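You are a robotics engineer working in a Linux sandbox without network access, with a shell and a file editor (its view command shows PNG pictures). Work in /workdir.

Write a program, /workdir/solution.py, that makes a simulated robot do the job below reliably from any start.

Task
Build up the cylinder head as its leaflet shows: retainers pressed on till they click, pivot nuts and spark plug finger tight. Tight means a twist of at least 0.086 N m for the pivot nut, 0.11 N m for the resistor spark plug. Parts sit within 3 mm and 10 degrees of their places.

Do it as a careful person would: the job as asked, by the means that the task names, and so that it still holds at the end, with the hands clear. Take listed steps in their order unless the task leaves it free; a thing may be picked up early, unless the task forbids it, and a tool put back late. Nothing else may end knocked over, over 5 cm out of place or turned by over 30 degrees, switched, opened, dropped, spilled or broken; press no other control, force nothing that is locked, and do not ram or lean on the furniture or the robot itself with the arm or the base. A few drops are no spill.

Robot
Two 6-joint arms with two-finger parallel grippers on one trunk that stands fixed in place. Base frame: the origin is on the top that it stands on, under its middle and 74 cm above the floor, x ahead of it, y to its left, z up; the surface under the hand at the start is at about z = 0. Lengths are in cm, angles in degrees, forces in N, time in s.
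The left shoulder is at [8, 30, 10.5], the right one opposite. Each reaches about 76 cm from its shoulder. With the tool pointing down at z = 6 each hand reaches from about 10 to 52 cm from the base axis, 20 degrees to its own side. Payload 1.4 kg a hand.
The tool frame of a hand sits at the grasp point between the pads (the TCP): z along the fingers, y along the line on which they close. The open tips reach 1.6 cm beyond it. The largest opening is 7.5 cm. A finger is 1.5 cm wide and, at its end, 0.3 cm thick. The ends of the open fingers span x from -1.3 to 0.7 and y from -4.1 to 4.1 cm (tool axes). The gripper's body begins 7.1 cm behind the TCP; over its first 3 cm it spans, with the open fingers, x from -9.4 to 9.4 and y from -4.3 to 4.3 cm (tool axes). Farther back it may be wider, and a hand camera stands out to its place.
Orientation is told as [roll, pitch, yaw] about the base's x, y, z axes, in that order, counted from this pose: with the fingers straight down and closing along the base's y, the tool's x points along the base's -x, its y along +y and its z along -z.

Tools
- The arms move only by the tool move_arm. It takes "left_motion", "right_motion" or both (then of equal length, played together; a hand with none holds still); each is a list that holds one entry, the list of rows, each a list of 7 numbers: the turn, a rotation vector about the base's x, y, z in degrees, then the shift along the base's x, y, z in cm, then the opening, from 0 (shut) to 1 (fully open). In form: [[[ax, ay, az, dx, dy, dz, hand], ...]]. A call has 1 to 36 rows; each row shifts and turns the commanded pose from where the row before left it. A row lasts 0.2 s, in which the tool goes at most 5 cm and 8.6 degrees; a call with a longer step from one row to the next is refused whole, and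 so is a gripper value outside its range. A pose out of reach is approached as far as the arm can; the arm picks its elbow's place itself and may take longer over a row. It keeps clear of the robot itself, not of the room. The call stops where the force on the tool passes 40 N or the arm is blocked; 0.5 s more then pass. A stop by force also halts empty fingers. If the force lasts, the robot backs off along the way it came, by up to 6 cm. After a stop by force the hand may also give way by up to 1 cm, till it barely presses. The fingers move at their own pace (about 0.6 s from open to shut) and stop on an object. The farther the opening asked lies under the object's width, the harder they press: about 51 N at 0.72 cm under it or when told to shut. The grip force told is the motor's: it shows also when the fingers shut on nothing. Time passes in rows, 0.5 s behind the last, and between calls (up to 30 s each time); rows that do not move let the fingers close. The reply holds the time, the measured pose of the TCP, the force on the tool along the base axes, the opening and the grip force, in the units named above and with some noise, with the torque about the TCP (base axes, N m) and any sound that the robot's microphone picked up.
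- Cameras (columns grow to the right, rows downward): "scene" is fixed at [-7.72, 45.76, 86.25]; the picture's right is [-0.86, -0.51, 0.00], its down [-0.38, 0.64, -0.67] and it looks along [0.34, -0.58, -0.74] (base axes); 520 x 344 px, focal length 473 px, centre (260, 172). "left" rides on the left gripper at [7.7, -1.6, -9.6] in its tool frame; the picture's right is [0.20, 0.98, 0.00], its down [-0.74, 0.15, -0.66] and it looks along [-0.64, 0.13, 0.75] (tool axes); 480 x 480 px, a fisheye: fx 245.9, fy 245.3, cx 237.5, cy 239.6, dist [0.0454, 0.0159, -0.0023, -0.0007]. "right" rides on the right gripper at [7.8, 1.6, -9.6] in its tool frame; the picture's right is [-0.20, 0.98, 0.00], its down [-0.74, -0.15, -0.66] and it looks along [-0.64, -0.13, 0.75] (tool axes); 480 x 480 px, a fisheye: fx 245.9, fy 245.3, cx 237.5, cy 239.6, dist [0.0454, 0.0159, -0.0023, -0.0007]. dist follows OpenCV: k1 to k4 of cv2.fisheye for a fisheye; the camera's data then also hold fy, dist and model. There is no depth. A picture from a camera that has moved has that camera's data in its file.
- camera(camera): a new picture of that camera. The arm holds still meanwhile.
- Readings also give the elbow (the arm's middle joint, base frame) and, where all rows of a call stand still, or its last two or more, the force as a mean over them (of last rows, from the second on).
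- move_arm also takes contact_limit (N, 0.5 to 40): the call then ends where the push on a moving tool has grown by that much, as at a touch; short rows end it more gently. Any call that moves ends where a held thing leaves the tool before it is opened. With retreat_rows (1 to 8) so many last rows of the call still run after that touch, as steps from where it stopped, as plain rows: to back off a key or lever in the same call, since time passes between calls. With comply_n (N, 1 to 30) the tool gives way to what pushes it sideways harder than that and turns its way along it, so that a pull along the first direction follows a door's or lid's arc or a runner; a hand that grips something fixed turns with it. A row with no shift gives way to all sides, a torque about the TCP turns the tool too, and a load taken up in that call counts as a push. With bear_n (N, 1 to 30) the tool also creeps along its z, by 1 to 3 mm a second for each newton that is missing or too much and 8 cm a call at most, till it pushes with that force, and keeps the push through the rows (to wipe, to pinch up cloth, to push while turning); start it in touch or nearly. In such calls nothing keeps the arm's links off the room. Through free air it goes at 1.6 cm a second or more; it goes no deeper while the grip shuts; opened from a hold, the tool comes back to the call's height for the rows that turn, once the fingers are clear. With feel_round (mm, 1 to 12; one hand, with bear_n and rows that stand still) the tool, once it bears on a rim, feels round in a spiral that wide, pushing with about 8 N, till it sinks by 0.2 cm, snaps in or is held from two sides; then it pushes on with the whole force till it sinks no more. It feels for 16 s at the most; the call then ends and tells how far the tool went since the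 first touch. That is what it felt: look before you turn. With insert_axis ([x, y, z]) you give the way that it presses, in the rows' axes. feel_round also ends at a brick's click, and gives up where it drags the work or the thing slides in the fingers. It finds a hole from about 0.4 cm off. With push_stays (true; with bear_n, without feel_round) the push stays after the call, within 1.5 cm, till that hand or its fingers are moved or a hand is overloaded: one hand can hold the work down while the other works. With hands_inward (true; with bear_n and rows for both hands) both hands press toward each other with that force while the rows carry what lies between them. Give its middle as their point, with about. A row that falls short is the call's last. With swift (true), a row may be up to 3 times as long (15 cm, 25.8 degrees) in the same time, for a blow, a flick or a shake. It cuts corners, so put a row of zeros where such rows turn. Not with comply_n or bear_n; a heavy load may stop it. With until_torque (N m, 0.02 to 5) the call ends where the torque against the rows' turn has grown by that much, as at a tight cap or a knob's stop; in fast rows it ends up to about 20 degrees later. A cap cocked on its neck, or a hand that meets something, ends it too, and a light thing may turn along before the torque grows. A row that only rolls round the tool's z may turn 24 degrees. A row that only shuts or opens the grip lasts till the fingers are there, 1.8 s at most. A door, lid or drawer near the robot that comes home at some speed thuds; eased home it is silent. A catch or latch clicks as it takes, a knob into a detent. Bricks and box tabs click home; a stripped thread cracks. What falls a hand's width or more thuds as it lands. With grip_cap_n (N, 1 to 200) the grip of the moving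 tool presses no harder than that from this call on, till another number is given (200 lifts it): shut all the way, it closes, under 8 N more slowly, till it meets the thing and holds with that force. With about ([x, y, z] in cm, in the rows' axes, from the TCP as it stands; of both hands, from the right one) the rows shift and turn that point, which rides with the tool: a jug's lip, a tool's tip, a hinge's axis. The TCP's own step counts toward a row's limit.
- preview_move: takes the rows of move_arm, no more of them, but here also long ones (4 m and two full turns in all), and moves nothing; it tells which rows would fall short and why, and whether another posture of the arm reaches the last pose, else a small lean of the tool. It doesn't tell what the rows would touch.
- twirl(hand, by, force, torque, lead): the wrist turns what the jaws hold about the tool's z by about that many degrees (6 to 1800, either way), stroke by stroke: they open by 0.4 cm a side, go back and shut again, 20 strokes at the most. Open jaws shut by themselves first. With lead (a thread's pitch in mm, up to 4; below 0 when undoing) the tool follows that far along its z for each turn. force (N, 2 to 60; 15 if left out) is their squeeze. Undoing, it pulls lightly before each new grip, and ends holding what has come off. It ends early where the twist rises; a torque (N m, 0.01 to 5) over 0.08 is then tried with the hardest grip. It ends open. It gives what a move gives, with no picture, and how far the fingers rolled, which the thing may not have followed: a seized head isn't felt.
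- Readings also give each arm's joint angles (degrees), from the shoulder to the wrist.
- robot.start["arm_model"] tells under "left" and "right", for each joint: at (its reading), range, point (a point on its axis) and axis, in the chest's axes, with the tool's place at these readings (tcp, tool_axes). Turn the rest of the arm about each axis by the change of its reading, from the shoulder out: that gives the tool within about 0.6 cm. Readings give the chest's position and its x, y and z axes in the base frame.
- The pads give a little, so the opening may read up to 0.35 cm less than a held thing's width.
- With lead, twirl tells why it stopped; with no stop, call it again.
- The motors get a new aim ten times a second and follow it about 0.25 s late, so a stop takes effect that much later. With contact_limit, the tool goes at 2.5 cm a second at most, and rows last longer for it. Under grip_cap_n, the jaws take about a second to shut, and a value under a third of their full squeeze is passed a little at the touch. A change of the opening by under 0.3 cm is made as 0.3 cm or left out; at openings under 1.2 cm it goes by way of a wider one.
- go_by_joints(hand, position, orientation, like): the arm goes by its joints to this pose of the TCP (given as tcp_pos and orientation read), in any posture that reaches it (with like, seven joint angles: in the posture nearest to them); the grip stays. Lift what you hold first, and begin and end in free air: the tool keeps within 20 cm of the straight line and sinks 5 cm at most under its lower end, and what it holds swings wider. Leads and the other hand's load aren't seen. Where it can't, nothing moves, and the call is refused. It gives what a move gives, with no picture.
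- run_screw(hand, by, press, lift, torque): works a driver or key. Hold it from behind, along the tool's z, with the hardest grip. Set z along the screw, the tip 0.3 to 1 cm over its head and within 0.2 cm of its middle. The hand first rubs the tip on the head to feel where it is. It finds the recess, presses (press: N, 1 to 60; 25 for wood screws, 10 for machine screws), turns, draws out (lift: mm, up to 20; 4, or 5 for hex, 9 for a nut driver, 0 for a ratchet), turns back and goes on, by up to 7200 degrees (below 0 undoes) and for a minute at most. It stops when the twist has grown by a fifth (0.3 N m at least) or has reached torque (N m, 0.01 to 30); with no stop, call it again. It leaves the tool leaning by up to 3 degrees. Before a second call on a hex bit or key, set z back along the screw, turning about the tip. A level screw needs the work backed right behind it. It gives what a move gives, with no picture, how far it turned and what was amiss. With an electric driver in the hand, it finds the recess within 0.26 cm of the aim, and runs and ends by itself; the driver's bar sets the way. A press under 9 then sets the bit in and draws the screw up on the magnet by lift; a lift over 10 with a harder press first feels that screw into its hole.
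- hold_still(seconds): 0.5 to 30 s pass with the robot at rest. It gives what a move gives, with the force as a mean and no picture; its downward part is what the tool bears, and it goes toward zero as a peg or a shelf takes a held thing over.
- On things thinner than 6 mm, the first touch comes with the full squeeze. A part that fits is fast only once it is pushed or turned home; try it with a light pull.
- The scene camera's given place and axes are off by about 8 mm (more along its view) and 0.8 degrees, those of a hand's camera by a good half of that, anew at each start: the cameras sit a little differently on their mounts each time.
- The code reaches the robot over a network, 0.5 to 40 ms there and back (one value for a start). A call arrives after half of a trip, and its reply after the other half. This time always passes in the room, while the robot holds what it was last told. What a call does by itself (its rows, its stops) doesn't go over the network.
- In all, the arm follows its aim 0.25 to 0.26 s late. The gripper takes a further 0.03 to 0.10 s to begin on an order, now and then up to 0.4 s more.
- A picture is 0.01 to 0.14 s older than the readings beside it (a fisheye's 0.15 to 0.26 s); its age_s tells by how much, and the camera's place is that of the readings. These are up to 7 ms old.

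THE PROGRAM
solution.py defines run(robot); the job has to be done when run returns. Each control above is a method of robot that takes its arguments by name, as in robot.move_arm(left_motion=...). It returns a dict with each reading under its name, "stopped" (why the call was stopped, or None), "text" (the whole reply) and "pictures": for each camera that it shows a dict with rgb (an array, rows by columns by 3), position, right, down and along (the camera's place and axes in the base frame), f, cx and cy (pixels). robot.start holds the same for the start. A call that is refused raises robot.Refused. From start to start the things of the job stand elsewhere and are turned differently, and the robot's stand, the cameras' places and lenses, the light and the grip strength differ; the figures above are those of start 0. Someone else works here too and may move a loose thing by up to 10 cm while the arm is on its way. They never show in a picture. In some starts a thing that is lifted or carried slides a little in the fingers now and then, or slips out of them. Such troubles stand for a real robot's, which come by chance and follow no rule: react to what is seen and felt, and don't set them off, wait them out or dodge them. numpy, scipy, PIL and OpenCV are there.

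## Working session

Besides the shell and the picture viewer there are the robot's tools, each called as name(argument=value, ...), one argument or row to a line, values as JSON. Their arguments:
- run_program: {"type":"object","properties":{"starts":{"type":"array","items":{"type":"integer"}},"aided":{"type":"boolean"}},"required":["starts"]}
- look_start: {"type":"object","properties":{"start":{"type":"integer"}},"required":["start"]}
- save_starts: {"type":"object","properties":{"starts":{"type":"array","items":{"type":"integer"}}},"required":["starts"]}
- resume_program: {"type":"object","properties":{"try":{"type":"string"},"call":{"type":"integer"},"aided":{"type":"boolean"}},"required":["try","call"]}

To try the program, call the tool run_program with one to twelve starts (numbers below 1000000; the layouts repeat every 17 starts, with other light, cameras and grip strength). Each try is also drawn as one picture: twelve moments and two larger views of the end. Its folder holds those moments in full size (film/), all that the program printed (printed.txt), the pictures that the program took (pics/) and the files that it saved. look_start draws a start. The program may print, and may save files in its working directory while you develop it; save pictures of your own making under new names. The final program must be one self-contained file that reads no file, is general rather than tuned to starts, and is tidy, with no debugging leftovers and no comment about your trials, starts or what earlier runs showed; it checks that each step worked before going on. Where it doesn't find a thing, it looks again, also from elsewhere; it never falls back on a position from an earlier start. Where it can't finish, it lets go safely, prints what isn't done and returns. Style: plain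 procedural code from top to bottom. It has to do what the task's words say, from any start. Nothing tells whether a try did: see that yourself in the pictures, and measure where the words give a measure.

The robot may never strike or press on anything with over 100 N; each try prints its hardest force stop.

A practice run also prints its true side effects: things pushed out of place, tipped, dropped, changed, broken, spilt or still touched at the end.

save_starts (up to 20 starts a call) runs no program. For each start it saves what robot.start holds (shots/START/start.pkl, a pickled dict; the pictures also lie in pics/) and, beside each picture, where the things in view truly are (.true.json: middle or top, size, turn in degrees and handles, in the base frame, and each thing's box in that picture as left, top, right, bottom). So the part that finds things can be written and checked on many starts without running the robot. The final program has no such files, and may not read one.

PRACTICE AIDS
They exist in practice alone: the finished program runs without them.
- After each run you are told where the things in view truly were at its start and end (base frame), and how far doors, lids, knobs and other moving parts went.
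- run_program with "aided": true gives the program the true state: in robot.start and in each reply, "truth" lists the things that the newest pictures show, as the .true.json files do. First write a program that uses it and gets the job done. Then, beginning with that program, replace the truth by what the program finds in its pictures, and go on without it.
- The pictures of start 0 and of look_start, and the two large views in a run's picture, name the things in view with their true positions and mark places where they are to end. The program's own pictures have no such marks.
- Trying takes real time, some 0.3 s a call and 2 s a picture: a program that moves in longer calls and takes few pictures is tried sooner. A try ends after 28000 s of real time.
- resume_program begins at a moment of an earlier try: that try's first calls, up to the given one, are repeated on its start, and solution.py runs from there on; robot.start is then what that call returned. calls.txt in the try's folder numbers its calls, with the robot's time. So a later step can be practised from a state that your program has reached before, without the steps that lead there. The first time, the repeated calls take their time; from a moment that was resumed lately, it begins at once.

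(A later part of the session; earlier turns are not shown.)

View /workdir/v/a.png

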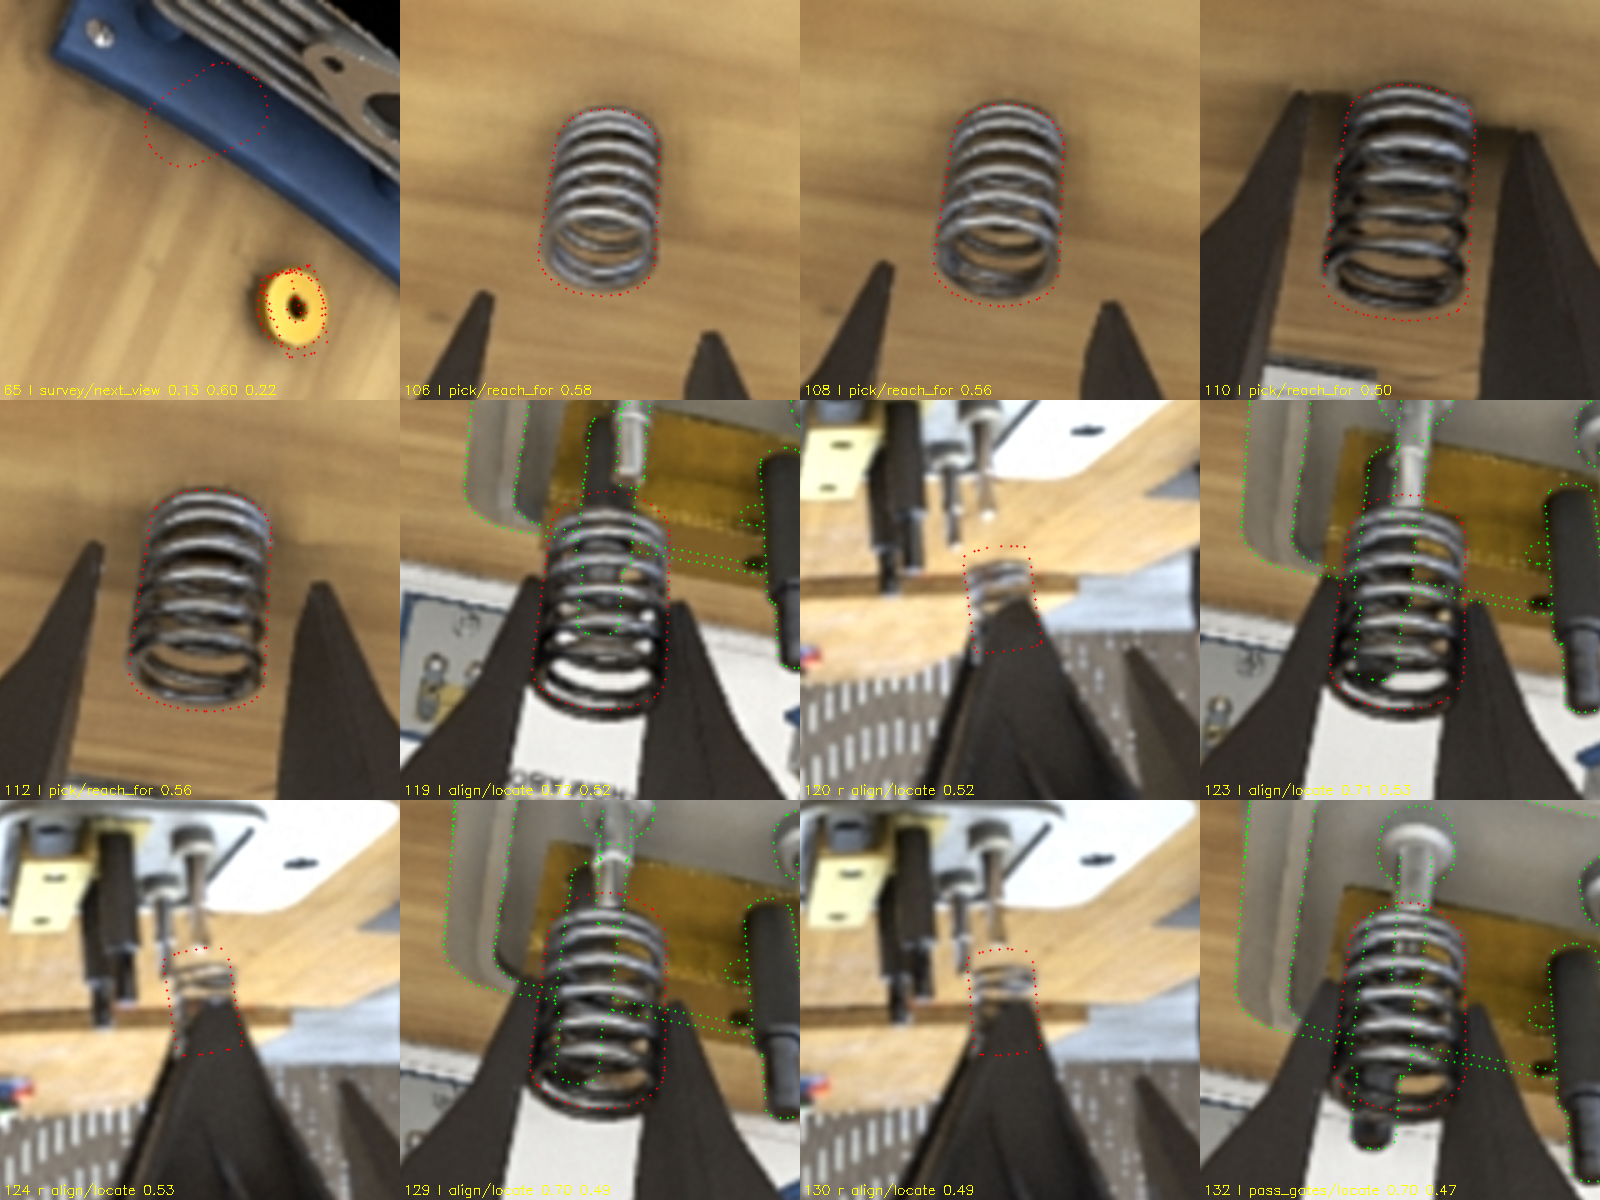

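```bash
cd /workdir && wc -l src/* dv.py show.py core.py && cat build.sh && cat src/a_base.py
```

```text
   183 src/a_base.py
   184 src/b_shapes.py
   266 src/c_see.py
   197 src/d_move.py
   163 src/e_find.py
   164 src/e_survey.py
   107 src/f_plan.py
   189 src/g_handle.py
   212 src/h_fit.py
   156 dv.py
    19 show.py
  1665 core.py
  3505 total
#!/bin/bash
cd /workdir && cat src/[a-z]_*.py > core.py
"""Builds up the cylinder head as its leaflet shows.

Lengths are in cm and angles in degrees. A pose is a 4 x 4 matrix.
"""
from functools import lru_cache
from itertools import product

import cv2
import numpy as np
from numpy.linalg import inv, norm
from scipy.spatial import ConvexHull, cKDTree

HANDS = ("left", "right")
JOB = {}
ARM = {}
THINGS = []


# ---------------------------------------------------------------- poses

def at(x=0.0, y=0.0, z=0.0):
    pose = np.tile(np.eye(4), np.broadcast(x, y, z).shape + (1, 1))
    pose[..., 0, 3], pose[..., 1, 3], pose[..., 2, 3] = x, y, z
    return pose


def about(axis, angle):
    i, j = (axis + 1) % 3, (axis + 2) % 3
    cos, sin = np.cos(np.radians(angle)), np.sin(np.radians(angle))
    pose = np.tile(np.eye(4), np.shape(angle) + (1, 1))
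    pose[..., i, i], pose[..., i, j], pose[..., j, i], pose[..., j, j] = cos, -sin, sin, cos
    return pose


def rx(angle):
    return about(0, angle)


def ry(angle):
    return about(1, angle)


def rz(angle):
    return about(2, angle)


def from_step(step):
    """The pose of a shift and a rotation vector."""
    pose = at(*step[:3])
    pose[:3, :3] = cv2.Rodrigues(np.radians(step[3:]))[0]
    return pose


def to_step(pose):
    return np.r_[pose[:3, 3], np.degrees(cv2.Rodrigues(pose[:3, :3].copy())[0][:, 0])]


def from_axes(position, axes):
    u, _, v = np.linalg.svd(np.array(axes, float).T)
    pose = at(*position)
    pose[:3, :3] = u @ v
    return pose


def carry(pose, points):
    return np.asarray(points) @ pose[..., :3, :3].swapaxes(-1, -2) + pose[..., None, :3, 3]


def unit(vectors):
    return vectors / (norm(vectors, axis=-1, keepdims=True) + 1e-12)


def between(start, end, count):
    """Poses along the straight way from start (left out) to end."""
    step = to_step(inv(start) @ end)
    return np.array([start @ from_step(step * k / count) for k in range(1, count + 1)])


def downward(yaw, lean=0.0):
    """Fingers down and leaning away from the camera's side by lean, the whole turned by yaw."""
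    return rz(yaw) @ ry(180 - np.asarray(lean))


# ---------------------------------------------------------------- the arms' geometry

def learn_arm(hand, start):
    """Reduces the arm's model to a base, three links in a plane and a wrist."""
    model, used = start["arm_model"][hand], [0, 1, 3, 4, 5, 6]
    chest = np.array(start["chest position"])
    points, axes = np.array(model["point"])[used] + chest, unit(np.array(model["axis"])[used])
    tool = from_axes(model["tcp"] + chest, model["tool_axes"])
    wrist = points[4] + axes[4] * np.linalg.lstsq(np.c_[axes[4], -axes[5]], points[5] - points[4], rcond=None)[0][0]
    outward = unit(np.array([axes[1, 1], -axes[1, 0]]))
    plane = np.array([[(p[:2] - points[0, :2]) @ outward, p[2]] for p in (*points[1:4], wrist)])
    arm = ARM[hand] = dict(base=points[0, :2], shoulder=plane[0], links=norm(np.diff(plane, axis=0), axis=1),
                           tip=at(*carry(inv(tool), [wrist])[0] * -1), grip=1.0, held=None)
    sign = np.sign([axes[0, 2], 1, 1, 1, axes[4] @ np.r_[outward, 0], axes[5] @ tool[:3, 2]])
    limits = read_joints(hand, tool)[:, None] + sign[:, None] * (np.array(model["range"]) - np.c_[model["at"]])[used]
    arm["limits"] = np.sort(limits, axis=1)


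def read_pose(hand, joints):
    """The tool's pose as the robot reckons it from its joints."""
    arm, joints = ARM[hand], np.asarray(joints)
    slopes = np.cumsum(joints[..., 1:4], axis=-1)
    out = arm["shoulder"][0] + np.sin(np.radians(slopes)) @ arm["links"]
    up = arm["shoulder"][1] + np.cos(np.radians(slopes)) @ arm["links"]
    return (at(*arm["base"]) @ rz(joints[..., 0]) @ at(out, 0, up) @ ry(slopes[..., 2])
            @ rx(-joints[..., 4]) @ rz(joints[..., 5]) @ arm["tip"])


def read_joints(hand, pose):
    """The inverse of read_pose; not a number where the pose is too far."""
    arm = ARM[hand]
    wrist = at(*-arm["base"]) @ pose @ inv(arm["tip"])
    yaw = np.arctan2(wrist[..., 1, 3], wrist[..., 0, 3])
    wrist = rz(-np.degrees(yaw)) @ wrist
    slope = np.arctan2(wrist[..., 0, 2], wrist[..., 2, 2]) % (2 * np.pi)
    level = ry(-np.degrees(slope)) @ wrist
    upper, fore, last = arm["links"]
    out = wrist[..., 0, 3] - last * np.sin(slope) - arm["shoulder"][0]
    up = wrist[..., 2, 3] - last * np.cos(slope) - arm["shoulder"][1]
    cos = (out ** 2 + up ** 2 - upper ** 2 - fore ** 2) / (2 * upper * fore)
    elbow = np.arccos(np.where(abs(cos) < 1, cos, np.nan))
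    shoulder = np.arctan2(out, up) - np.arctan2(fore * np.sin(elbow), upper + fore * np.cos(elbow))
    return np.degrees(np.stack([yaw, shoulder, elbow, slope - shoulder - elbow, np.arcsin(wrist[..., 1, 2].clip(-1, 1)),
                                np.arctan2(-level[..., 0, 1], level[..., 0, 0])], axis=-1))


def errors_of(hand, state):
    """An arm's joint offsets, base error and tool error in the calibration's state."""
    own = state[18 * HANDS.index(hand):]
    base = at(*ARM[hand]["base"])
    return own[:6], base @ from_step(own[6:12]) @ inv(base), from_step(own[12:18])


def true_pose(hand, joints, state=None):
    offsets, base, tool = errors_of(hand, JOB["state"] if state is None else state)
    return base @ read_pose(hand, joints + offsets) @ tool


def joints_for(hand, pose):
    offsets, base, tool = errors_of(hand, JOB["state"])
    return read_joints(hand, inv(base) @ pose @ inv(tool)) - offsets


def leeway(hand, joints):
    """How far the joints are from the nearest of their limits."""
    limits = ARM[hand]["limits"]
    return np.nan_to_num(np.minimum(joints - limits[:, 0], limits[:, 1] - joints).min(axis=-1), nan=-99)


def other_than(hand):
    return HANDS[hand == "left"]


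def joints_now(hand):
    roll, pitch, yaw = JOB["reply"][hand + "_orientation"]
    return read_joints(hand, at(*JOB["reply"][hand + "_tcp_pos"]) @ rz(yaw) @ ry(pitch) @ rx(roll) @ ry(180))


def tool_now(hand):
    return true_pose(hand, joints_now(hand))


def width_now(hand):
    return JOB["reply"][hand + "_grip_width"]


def head_pose(state=None):
    x, y, yaw = (JOB["state"] if state is None else state)[36:]
    return at(x, y) @ rz(yaw)


def calibrate(misfit, weight):
    """Takes one more measurement into the estimate of both arms' errors and the head's place."""
    before, state = JOB["state"], JOB["state"].copy()
    for _ in range(3):
        now = misfit(state)
        slope = np.array([misfit(state + 1e-3 * e) - now for e in np.eye(len(state))]).T * 1e3
        known = JOB["known"] + slope.T @ weight @ slope
        state = state - np.linalg.solve(known, slope.T @ weight @ now + JOB["known"] @ (state - before))
    JOB.update(state=state, known=known)
```

```bash
cd /workdir && cat src/b_shapes.py && cat src/c_see.py
```

```text
# ---------------------------------------------------------------- shapes

UNSEEN, ANY, DARK, GREY, STEEL, BRASS = range(6)
DECK = 8.42
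STUD_TOP = 13.94
SIDES = (-2.1, 2.1)
VALVE_X, ROD_X, PLUG_X = -2.5, 2.0, -7.2
ROD_LENGTH = 11.5
PITCH = 0.125
ROD_HOLES = (-2.2, 2.2)
MOUNT = {
    "left": from_axes([7.8, -1.6, -9.65], [[0.203, 0.979, 0], [-0.738, 0.153, -0.657], [-0.643, 0.133, 0.754]]),
    "right": from_axes([7.8, 1.6, -9.65], [[-0.203, 0.979, 0], [-0.738, -0.153, -0.657], [-0.643, -0.133, 0.754]]),
}


def ring(radius, z, x=0.0, y=0.0, corners=20):
    angle = np.arange(corners) * 2 * np.pi / corners
    return np.c_[x + radius * np.cos(angle), y + radius * np.sin(angle), np.full(corners, z)]


def drum(radius, low, high, x=0.0, y=0.0, corners=20):
    return np.r_[ring(radius, low, x, y, corners), ring(radius, high, x, y, corners)]


def block(x0, x1, y0, y1, z0, z1):
    return np.array([[x, y, z] for x in (x0, x1) for y in (y0, y1) for z in (z0, z1)], float)


def rounded(x0, x1, half, radius, z):
    centres = [(x1 - radius, half - radius), (x0 + radius, half - radius),
               (x0 + radius, radius - half), (x1 - radius, radius - half)]
    return np.concatenate([np.roll(ring(radius, z, x, y, 24), -6 * k, axis=0)[:7] for k, (x, y) in enumerate(centres)])


def shape(solids, loops=()):
    """Convex solids (corners, look of the outline, look of the creases) and flat loops (corners, look)."""
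    ends, normals, looks, owners, planes = [], [], [], [], []
    for owner, (corners, outline, crease) in enumerate(solids):
        hull = ConvexHull(corners)
        for i, neighbours in enumerate(hull.neighbors):
            for k, j in enumerate(neighbours):
                bend = hull.equations[i, :3] @ hull.equations[j, :3]
                if j > i and bend < 0.99999:
                    ends.append(corners[np.delete(hull.simplices[i], k)])
                    normals.append(hull.equations[[i, j], :3])
                    looks.append([outline, crease if bend < 0.75 else UNSEEN])
                    owners.append(owner)
        planes.append(hull.equations[np.unique(hull.equations.round(5), axis=0, return_index=True)[1]])
    for corners, look in loops:
        normal = unit(np.cross(corners[1] - corners[0], corners[len(corners) // 2] - corners[0]))
        for pair in zip(corners, np.roll(corners, -1, axis=0)):
            ends.append(pair)
            normals.append([normal, normal])
            looks.append([UNSEEN, look])
            owners.append(-1)
    dots = np.concatenate([np.linspace(a, b, int(norm(b - a) / 0.5) + 2) for a, b in ends])
    middle = (dots.min(axis=0) + dots.max(axis=0)) / 2
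    return dict(ends=np.array(ends), normals=np.array(normals), looks=np.array(looks), owners=np.array(owners),
                planes=np.concatenate(planes), firsts=np.cumsum([0] + [len(p) for p in planes[:-1]]),
                outlines=np.array([solid[1] for solid in solids]), corners=np.concatenate([s[0] for s in solids]),
                dots=dots[np.unique((dots / 0.45).round(), axis=0, return_index=True)[1]],
                splits=np.cumsum([len(solid[0]) for solid in solids[:-1]], dtype=int),
                middle=middle, radius=norm(dots - middle, axis=1).max())


def head_shape():
    """Origin on the table between the studs, x toward the holes for the push rods."""
    top = rounded(-8.8, 4.4, 5.5, 1.4, DECK)
    solids = [(np.r_[top, top - [0, 0, 0.25]], UNSEEN, UNSEEN),
              (np.r_[rounded(-8.7, 4.3, 5.4, 1.4, DECK - 0.1), rounded(-8.7, 4.3, 5.4, 1.4, 2.4)], UNSEEN, UNSEEN),
              (block(-9.15, 5.1, -6.55, 6.55, 0, 1), GREY, UNSEEN)]
    loops = [(top, GREY), (ring(0.71, DECK, PLUG_X), DARK), (ring(1.3, DECK, PLUG_X, corners=28), ANY),
             (rounded(-4.19, 3.46, 4.18, 1, DECK + 0.45), ANY)]
    for y in SIDES:
        solids += [(drum(0.58, DECK, 12.29, 0, y), DARK, UNSEEN), (drum(0.415, 12.29, STUD_TOP, 0, y), DARK, UNSEEN),
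                   (drum(0.745, DECK, 9.09, VALVE_X, y), ANY, UNSEEN), (drum(0.3, DECK, 10.5, VALVE_X, y), ANY, UNSEEN),
                   (drum(0.26, 10.5, 12.31, VALVE_X, y), ANY, UNSEEN)]
        loops.append((ring(0.418, DECK, ROD_X, y), DARK))
    return shape(solids, loops)


def guide_shape():
    """Origin between the holes for the studs, x toward the channel."""
    solids = [(block(-0.96, 0.965, -3.31, 3.31, 0, 0.21), BRASS, UNSEEN),
              (block(0.965, 3.035, -3.31, 3.31, 1.36, 1.61), BRASS, ANY),
              (block(0.965, 1.165, -3.31, 3.31, 0, 1.36), BRASS, UNSEEN),
              (block(2.835, 3.035, -3.31, 3.31, 0, 1.36), BRASS, UNSEEN)]
    return shape(solids, [(ring(0.64, 0.21, 0, y), ANY) for y in SIDES] + [(ring(0.376, 1.61, ROD_X, y), DARK) for y in SIDES])


def rocker_shape():
    """Origin under the hole, x toward the dome for the push rod."""
    half = np.r_[ring(0.88, 0, ROD_X, corners=16)[:5], [[-1.2, 0.92, 0], [-3.06, 0.62, 0]]]
    plate = np.r_[half, half * [1, -1, 1]]
    wall = np.array([[x, y, z] for y in (0.78, 0.9)
                     for x, z in ((-1.09, 0.76), (-1.09, 1.38), (-0.72, 1.69), (0.76, 1.69), (2.01, 1.07), (2.01, 0.76))])
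    lug = block(-2.95, -1.92, 0.38, 0.62, 0, 0.49)
    solids = [np.r_[plate + [0, 0, 0.49], plate + [0, 0, 0.76]], wall, wall * [1, -1, 1], lug, lug * [1, -1, 1],
              np.r_[ring(0.57, 0.76, ROD_X), ring(0.43, 1.04, ROD_X), ring(0.17, 1.19, ROD_X)], drum(0.66, 0.1, 0.49, ROD_X)]
    pad = block(-3.03, -2.03, -0.45, 0.45, 0.79, 0.79)[[0, 4, 6, 2]]
    return shape([(corners, STEEL, UNSEEN) for corners in solids], [(ring(0.43, 0.76), DARK), (pad, ANY)])


def rod_shape():
    end = np.r_[ring(0.1, 0.02, corners=12), ring(0.23, 0.1, corners=12), ring(0.3, 0.3, corners=12)]
    return shape([(np.r_[end, [0, 0, ROD_LENGTH] - end], ANY, UNSEEN)])


def leaflet_shape():
    """An easel of card; x points away from the reader."""
    corners = np.array([[x, y, z] for y in (-21.15, 21.15) for x, z in ((-9.62, 0.08), (5.2, 26.45), (9.6, 0))])
    form = shape([(corners, UNSEEN, UNSEEN)], [(corners[[0, 1, 4, 3]], GREY)])
    front = np.linspace(np.linspace(corners[0], corners[1], 20), np.linspace(corners[3], corners[4], 20), 29)
    return dict(form, dots=np.r_[form["dots"], front.reshape(-1, 3)])


SHAPES = {
    "head": head_shape(),
    "leaflet": leaflet_shape(),
    "shoulder": shape([(block(-3.6, 3.6, -10, 10, 0, 0.8), UNSEEN, UNSEEN), (drum(5.2, 0, 14), UNSEEN, UNSEEN)]),
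    "mast": shape([(drum(5.4, 0, 3.5), UNSEEN, UNSEEN), (drum(3.2, 0, 50, corners=12), UNSEEN, UNSEEN)]),
    "link": shape([(block(-4.5, 4.5, -4.5, 4.5, -4, 30), UNSEEN, UNSEEN)]),
    "stand": shape([(block(-1.6, 1.6, -8.4, 4.05, 0, 2.6), ANY, ANY), (block(-1.58, 1.58, -9.55, 5.2, 0, 0.1), ANY, UNSEEN)],
                   [(ring(0.37, 2.6, 0, y), DARK) for y in ROD_HOLES] + [(ring(0.7, 2.6, 0, -6.6), DARK)]),
    "guide": guide_shape(),
    "rocker": rocker_shape(),
    "rod": rod_shape(),
    "spring": shape([(drum(1.02, 0.05, 2.95), GREY, UNSEEN)]),
    "retainer": shape([(np.r_[drum(1.09, 0.54, 0.84), drum(1.03, 0.48, 0.9)], BRASS, UNSEEN), (drum(0.68, 0, 0.5), BRASS, UNSEEN)],
                      [(ring(0.35, 0.9), ANY)]),
    "nut": shape([(carry(rz(30), drum(0.866, 1.16, 2.36, corners=6)), BRASS, ANY),
                  (np.r_[ring(0.57, 0), drum(0.665, 0.3, 1.16)], BRASS, UNSEEN)],
                 [(ring(0.425, 0)[::-1], DARK), (ring(0.425, 2.36), DARK)]),
    "plug": shape([(drum(0.69, 0, 1.19), DARK, UNSEEN), (drum(1.015, 1.19, 1.95), ANY, UNSEEN),
                   (drum(1.03, 1.95, 3.05), UNSEEN, UNSEEN), (np.r_[ring(0.65, 3.05), ring(0.59, 6.38)], GREY, UNSEEN),
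                   (drum(0.23, 6.38, 7.3), ANY, UNSEEN)]),
}


@lru_cache(128)
def hand_shape(width):
    """The gripper in the tool's frame at an opening, with its camera."""
    def section(z, front, back, inner, outer, outer_back):
        return np.array([[front, inner, z], [front, outer, z], [back, inner, z], [back, outer_back, z]])

    tip, middle = section(1.455, 0.603, -0.575, 0.008, 0.289, 0.289), section(-0.943, 0.561, -2.654, 0.069, 0.707, 0.5)
    root = section(-5.1, 0.632, -6.469, 0.36, 2.339, 1.5)
    finger = [(np.r_[tip, middle], DARK), (np.r_[middle, root], DARK), (block(-6, 0.9, 0.1, 2.6, -7.4, -4.8), UNSEEN)]
    solids = [((corners + [0, width / 2, 0]) * [1, side, 1], look, UNSEEN) for side in (1, -1) for corners, look in finger]
    return shape(solids + [(block(-9.4, 0.6, -4.6, 4.6, -10, -6.6), UNSEEN, UNSEEN),
                           (drum(2.833, -17, -9.8, -4.4, corners=40), DARK, UNSEEN)])


# ---------------------------------------------------------------- the parts and their places

ALONG, ACROSS, ROUND = (0, 180), (90, 270), np.arange(0, 360, 15)

# rests: how a part lies on the table. grips: where the pads meet it in its first rest, the tool's turns, the width
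# and how far the pads' point lies beyond the tool's; the first grip is the one to fit it with. gates: the heights at
# which it may catch on its way down. seat: the height at which it is let go.
PARTS = {
    "guide": dict(name="push rod guide", brass=True, places=[(0, 0)], turns=[0], rests=[at()], force=35,
                  grips=[((1.9, 0, 1), ALONG, 6.62, 0.9)] + [((2, y, 1.1), ACROSS, 2.1, 0.9) for y in (-2.2, 0, 2.2)],
                  gates=(13.95, 12.35, 9.05), seat=8.45),
    "spring": dict(name="valve spring", brass=False, places=[(VALVE_X, y) for y in SIDES], turns=ROUND, rests=[at()], force=20,
                   grips=[((0, 0, 2.1), ROUND, 2.1, 0.9)], gates=(12.3, 9.1), seat=8.45),
    "retainer": dict(name="spring retainer", brass=True, places=[(VALVE_X, y) for y in SIDES], turns=ROUND, rests=[at()], force=35,
                     grips=[((0, 0, 0.7), ROUND, 2.2, 1.15)], gates=(12.3, 11.8), seat=11.2),
    "rod": dict(name="push rod", brass=False, places=[(ROD_X, y) for y in SIDES], turns=ROUND, rests=[], force=35,
                grips=[((0, 0, 10.6), ROUND, 0.6, 0.9)], gates=(10.05, 8.42, 4.6), seat=3.8),
    "rocker": dict(name="rocker arm", brass=False, places=[(0, y) for y in SIDES], turns=[0], rests=[at()], force=35,
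                   grips=[((0.2, 0, 1.1), ALONG, 1.94, 0.9), ((1.7, 0, 0.75), ALONG, 1.8, 0.9),
                          ((-1.5, 0, 0.7), ALONG, 1.8, 0.9), ((-0.1, 0, 0.7), ACROSS, 5.95, 0.9)],
                   gates=(13.8, 12.75), seat=12.1),
    "nut": dict(name="pivot nut", brass=True, places=[(0, y) for y in SIDES], turns=ROUND, rests=[at(z=0.75) @ ry(90)], force=35,
                grips=[((1.75, 0, 0.75), ALONG, 1.73, 1.15), ((1.18, 0, 0.75), ACROSS, 2.36, 1.15)],
                gates=(14.0,), seat=13.5, hexagon=1.85, tight=12.8),
    "plug": dict(name="spark plug", brass=False, places=[(PLUG_X, 0)], turns=ROUND, rests=[at(z=0.97) @ ry(90)], force=35,
                 grips=[((2.5, 0, 0.97), ALONG, 2.17, 1.0), ((4.4, 0, 0.97), ALONG, 1.3, 1.0)],
                 gates=(8.42,), seat=7.8, hexagon=2.6, tight=7.3),
}


# ---------------------------------------------------------------- fitting shapes to the hand cameras' pictures

def to_pixels(view, points):
    radius = np.hypot(points[:, 0], points[:, 1]) + 1e-12
    angle = np.arctan2(radius, points[:, 2]).clip(0, 1.9)
    bent = angle * np.polyval([*view["dist"][::-1], 1], angle ** 2)
    return points[:, :2] * (bent / radius)[:, None] * [view["f"], view["fy"]] + [view["cx"], view["cy"]]


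def to_rays(view, pixels):
    flat = (np.asarray(pixels, float) - [view["cx"], view["cy"]]) / [view["f"], view["fy"]]
    angle = bent = norm(flat, axis=1)
    for _ in range(8):
        angle = bent / np.polyval([*view["dist"][::-1], 1], angle ** 2)
    return np.c_[unit(flat) * np.sin(angle)[:, None], np.cos(angle)]


def in_picture(view, pixels):
    return (pixels > 4).all(axis=1) & (pixels < 475).all(axis=1) & (norm(pixels - [view["cx"], view["cy"]], axis=1) < 272)


def crossed(form, eye, points, grow=-0.02, far=1.0):
    """Which of a shape's solids lie on the line of sight to each point."""
    near = form["planes"][:, :3] @ eye + form["planes"][:, 3] - grow
    fall = near - (points @ form["planes"][:, :3].T + form["planes"][:, 3] - grow)
    cut = near / np.where(abs(fall) < 1e-9, 1e-9, fall)
    enter = np.maximum.reduceat(np.where(fall > 0, cut, np.where(near > 0, np.inf, 0)), form["firsts"], axis=1)
    leave = np.minimum.reduceat(np.where(fall < 0, cut, far), form["firsts"], axis=1)
    return enter < np.minimum(leave, far)


def unhidden(points, screens):
    """Which points (camera's frame) no screen hides. A screen is a shape, its pose and a margin."""
    free, rays = np.ones(len(points), bool), unit(points)
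    for form, pose, margin in screens:
        back, middle = inv(pose), carry(pose, [form["middle"]])[0]
        near = free & (norm(middle - rays * (rays @ middle).clip(0)[:, None], axis=1) < form["radius"] + 2 * abs(margin))
        if near.any():
            free[near] = ~crossed(form, back[:3, 3], carry(back, points[near]), margin).any(axis=1)
    return free


def edge_points(view, form, pose, screens, gap):
    """Points along the edges that a shape shows at a pose in the camera's frame, gap pixels apart."""
    eye, (first, last) = inv(pose)[:3, 3], form["ends"].swapaxes(0, 1)
    facing = np.einsum("ekj,ej->ek", form["normals"], eye - first) > 0
    outline = facing[:, 0] != facing[:, 1]
    looks = np.where(outline, form["looks"][:, 0], np.where(facing[:, 0], form["looks"][:, 1], UNSEEN))
    edges = np.flatnonzero(looks)
    lengths = norm(to_pixels(view, carry(pose, first[edges])) - to_pixels(view, carry(pose, last[edges])), axis=1) / gap
    marks = np.r_[0, np.cumsum(lengths)]
    along = np.arange(0.5, marks[-1])
    which = np.searchsorted(marks, along) - 1
    edges = edges[which]
    points = first[edges] + ((along - marks[which]) / lengths[which])[:, None] * (last - first)[edges]
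    pixels = to_pixels(view, carry(pose, points))
    keep = in_picture(view, pixels) & unhidden(carry(pose, points), [(form, pose, -0.02), *screens])
    edges, points, pixels = edges[keep], points[keep], pixels[keep]
    ways = unit(last - first)[edges]
    normals = unit(to_pixels(view, carry(pose, points + 0.01 * ways)) - pixels)[:, ::-1] * [-1, 1]
    outward = np.where(form["owners"][edges, None] < 0, np.cross(ways, form["normals"][edges, 0]), form["normals"][edges].sum(axis=1))
    normals *= np.sign(((to_pixels(view, carry(pose, points + 0.01 * outward)) - pixels) * normals).sum(axis=1) + 1e-12)[:, None]
    behind = crossed(form, eye, carry(inv(pose), to_rays(view, pixels + 0.8 * normals)), 0, 1e3)
    keep = ~((behind & (form["outlines"] == looks[edges, None])).any(axis=1) & outline[edges] & (looks[edges] != ANY))
    return dict(points=points[keep], pixels=pixels[keep], normals=normals[keep], looks=looks[edges][keep])


def edge_strength(view, edge, reach):
    """How much the picture resembles each point's edge, every half pixel along its normal."""
    steps = np.arange(-reach - 1, reach + 1.01, 0.5)
    colour = 0
    for side in (-1, 0, 1):
        spots = (edge["pixels"] + side * edge["normals"][:, ::-1] * [1, -1])[:, None] + steps[:, None] * edge["normals"][:, None]
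        colour = colour + cv2.remap(view["image"], spots.astype(np.float32), None, cv2.INTER_LINEAR, borderMode=cv2.BORDER_REPLICATE) / 3
    rise, level = colour[:, 3:-1] - colour[:, 1:-3], (colour[:, 4:] + colour[:, :-4]) / 2 + 15
    lighter = rise.mean(axis=2) / level.mean(axis=2)
    bluer = rise[..., 2] / level[..., 2] - rise[..., 0] / level[..., 0]
    looks = edge["looks"][:, None]
    dark, grey = lighter.clip(0), 2 * (-bluer).clip(0)
    return steps[2:-2], np.select([looks == DARK, looks == GREY, looks == STEEL, looks == BRASS],
                                  [dark, grey, np.hypot(0.6 * dark, grey), np.hypot(2 * bluer.clip(0), 0.5 * lighter)],
                                  np.hypot(lighter, 2 * bluer))


def edge_peaks(steps, strength):
    before, middle, after = strength[:, :-2], strength[:, 1:-1], strength[:, 2:]
    peak = (middle > before) & (middle >= after) & (middle > 0.035)
    places = steps[1:-1] + 0.25 * (before - after) / np.where(peak, before - 2 * middle + after, -1)
    weights = np.where(peak, middle ** 2 / (middle ** 2 + 0.01), 0)
    best = np.argsort(-weights, axis=1)[:, :6]
    return np.take_along_axis(places, best, axis=1), np.take_along_axis(weights, best, axis=1)


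def nearest_peak(places, weights, expected, blur):
    share = weights * np.exp(-0.5 * ((places - expected[:, None]) / blur) ** 2)
    total = share.sum(axis=1)
    return (share * places).sum(axis=1) / (total + 1e-9), total / (total + 0.15)


def edge_slopes(view, pose, edge):
    """How the points move along their normals as the shape shifts and turns in its own frame."""
    seen = carry(pose, edge["points"])
    slopes = np.stack([((to_pixels(view, seen + 1e-3 * pose[:3, k]) - edge["pixels"]) * edge["normals"]).sum(axis=1)
                       for k in range(3)], axis=1) * 1e3
    return np.c_[slopes, np.radians(np.cross(edge["points"], slopes))]


def fit(view, form, pose, trust, screens=(), blurs=(4, 2, 1, 0.6), prior=None, gap=2.0, others=()):
    """Draws a shape (posed in the camera's frame) onto the picture's edges; trust weighs the prior pose.

    Others are further views, each with this camera's pose in its own frame and with its screens. Gives
    the pose, the share of its edges that were found, and the weight of what the pictures tell.
    """
    prior = pose if prior is None else prior
    for blur in blurs:
        found = []
        for picture, link, hiders in [(view, np.eye(4), screens), *others]:
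            edge = edge_points(picture, form, link @ pose, hiders, gap)
            if len(edge["pixels"]) >= 8:
                found.append((*edge_peaks(*edge_strength(picture, edge, np.ceil(3 * blur + 1))), edge_slopes(picture, link @ pose, edge)))
        if not found:
            return pose, 0.0, np.zeros((6, 6))
        *peaks, slopes = map(np.concatenate, zip(*found))
        home, step = to_step(inv(pose) @ prior), np.zeros(6)
        for _ in range(10):
            places, weights = nearest_peak(*peaks, slopes @ step, blur)
            weighted = slopes.T * weights / (4 * blur ** 2)
            step = np.linalg.solve(weighted @ slopes + trust, weighted @ places + trust @ home)
        pose = pose @ from_step(step)
    return pose, nearest_peak(*peaks, slopes @ step, 0.6)[1].mean(), weighted @ slopes


def best_shifts(view, form, pose, screens, reach, count):
    """The scores and poses to which sliding the shape across the picture, by up to reach pixels, fits it best."""
    edge = edge_points(view, form, pose, screens, 3)
    if len(edge["pixels"]) < 8:
        return []
    steps, strength = edge_strength(view, edge, int(reach * 1.5) + 2)
    strength = cv2.GaussianBlur((strength ** 2 / (strength ** 2 + 0.01)).astype(np.float32), (9, 1), 3)
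    grid = np.arange(-reach, reach + 0.1, 1.5)
    shifts = np.stack(np.meshgrid(grid, grid), axis=-1).reshape(-1, 2)
    index = ((shifts @ edge["normals"].T - steps[0]) * 2).round().astype(int).clip(0, len(steps) - 1)
    scores, middle, found = strength[np.arange(len(strength)), index].mean(axis=1), edge["pixels"].mean(axis=0), []
    for _ in range(count):
        shift = shifts[scores.argmax()]
        turn = np.degrees(np.cross(*to_rays(view, [middle, middle + shift])))
        found.append((scores.max(), from_step(np.r_[0, 0, 0, turn]) @ pose))
        scores[norm(shifts - shift, axis=1) < 6] = 0
    return found


def search(view, form, guesses, trust, screens, reach, blurs=(3, 2, 1, 0.6), count=3, gap=2.0):
    """The best fit of a shape within reach pixels of any of the guesses, as fit gives it."""
    starts = [(score, start, guess) for guess in guesses
              for score, start in (best_shifts(view, form, guess, screens, reach, count) if reach else [(0, guess)])]
    fits = [fit(view, form, start, trust, screens, blurs, guess, gap)
            for _, start, guess in sorted(starts, key=lambda start: -start[0])[:count]]
    return max(fits, key=lambda result: result[1], default=(guesses[0], 0.0, np.zeros((6, 6))))


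def within(*spreads):
    """The trust in a pose that may be off by so much along and about its own axes."""
    return np.diag(np.array(spreads, float) ** -2.0)


def trust_in(pose, *spreads):
    """The trust in a pose whose spreads are told along and about the axes of the frame that it is given in."""
    change = np.kron(np.eye(2), pose[:3, :3])
    change[:3, 3:] = np.radians(np.cross(pose[:3, 3], pose[:3, :3].T).T)
    return change.T @ within(*spreads) @ change


def view_of(hand, picture):
    other = other_than(hand)
    return dict(picture, hand=hand, image=picture["rgb"].astype(np.float32), joints=joints_now(hand), width=width_now(hand),
                other_joints=joints_now(other), other_width=width_now(other))


def look(hand):
    return view_of(hand, JOB["robot"].camera(camera=hand)["pictures"][hand])


def camera_of(view, state=None):
    return true_pose(view["hand"], view["joints"], state) @ ARM[view["hand"]]["mount"]


def find_mount(view):
    """Where the camera sits on its gripper, from a picture of the open fingers."""
    guess = inv(MOUNT[view["hand"]])
    trust = trust_in(guess, 0.4, 0.4, 0.4, 0.3, 0.3, 0.3)
    return inv(fit(view, hand_shape(round(view["width"], 1)), guess, trust, blurs=(10, 7, 4, 2, 1, 0.6))[0])


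def add_thing(kind, **facts):
    THINGS.append(dict(facts, kind=kind, shape=SHAPES[kind]))
    return THINGS[-1]


def things_of(kind):
    return [thing for thing in THINGS if thing["kind"] == kind]


def things_but(skip):
    return [thing for thing in THINGS if not any(thing is skipped for skipped in skip)]


def loose_things():
    return [thing for thing in THINGS if "merit" in thing and "on_head" not in thing]


def forget(thing):
    THINGS[:] = things_but([thing])


def middle_of(thing):
    return carry(place_of(thing), [thing["shape"]["middle"]])[0]


def place_of(thing):
    """A thing's pose in the room, or in the hand that holds it."""
    for hand in HANDS:
        if ARM[hand]["held"] is thing:
            return tool_now(hand) @ thing["in_hand"]
    return head_pose() @ thing["on_head"] if "on_head" in thing else thing["pose"]


def link_poses(hand, joints):
    shoulder = at(*ARM[hand]["base"]) @ rz(joints[0]) @ at(ARM[hand]["shoulder"][0], 0, ARM[hand]["shoulder"][1]) @ ry(joints[1])
    return shoulder, shoulder @ at(z=ARM[hand]["links"][0]) @ ry(joints[2])


def screens_in(view, skip=(), margin=0.1):
    """All that may hide something in a view."""
    hand, other, back = view["hand"], other_than(view["hand"]), inv(camera_of(view))
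    links = (*link_poses(other, view["other_joints"]), link_poses(hand, view["joints"])[0])
    return [(hand_shape(round(view["width"], 1)), inv(ARM[hand]["mount"]), 0.15 + margin / 4),
            (hand_shape(round(view["other_width"], 1)), back @ true_pose(other, view["other_joints"]), 0.1 + 1.5 * margin),
            *[(SHAPES["link"], back @ pose, margin) for pose in links],
            *[(thing["shape"], back @ place_of(thing), margin) for thing in things_but(skip)]]


def shown_share(view, form, pose, screens):
    """How much of a shape is in the picture and unhidden."""
    points = carry(pose, form["dots"])
    return (in_picture(view, to_pixels(view, points)) & unhidden(points, screens)).mean()


def learn_from(view, pose, told):
    """Calibrates the arm by the head's pose in its camera's frame."""
    weight = inv(inv(told + 1e-6 * np.eye(6)) + inv(within(0.08, 0.08, 0.08, 0.25, 0.25, 0.2)))
    calibrate(lambda state: to_step(inv(pose) @ inv(camera_of(view, state)) @ head_pose(state)), weight)


def see_head(view, reach=0, learn=False):
    """Notes where the head is by this arm's reckoning. False if the view doesn't show it."""
    arm, screens = ARM[view["hand"]], screens_in(view, things_of("head"))
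    guess = inv(camera_of(view)) @ (head_pose() if learn else arm["head"])
    trust, blurs = (within(2, 2, 2, 4, 4, 4), (5, 3, 2, 1, 0.6)) if reach > 10 else (within(0.5, 0.5, 0.5, 1, 1, 1), (3, 2, 1, 0.6))
    pose, score, told = search(view, SHAPES["head"], [guess], trust, screens, reach, blurs, gap=3)
    shown = score > (0.55 if reach > 10 else 0.42)
    if shown and learn:
        learn_from(view, pose, told)
    arm["head"] = camera_of(view) @ (pose if shown else guess)
    return shown
```

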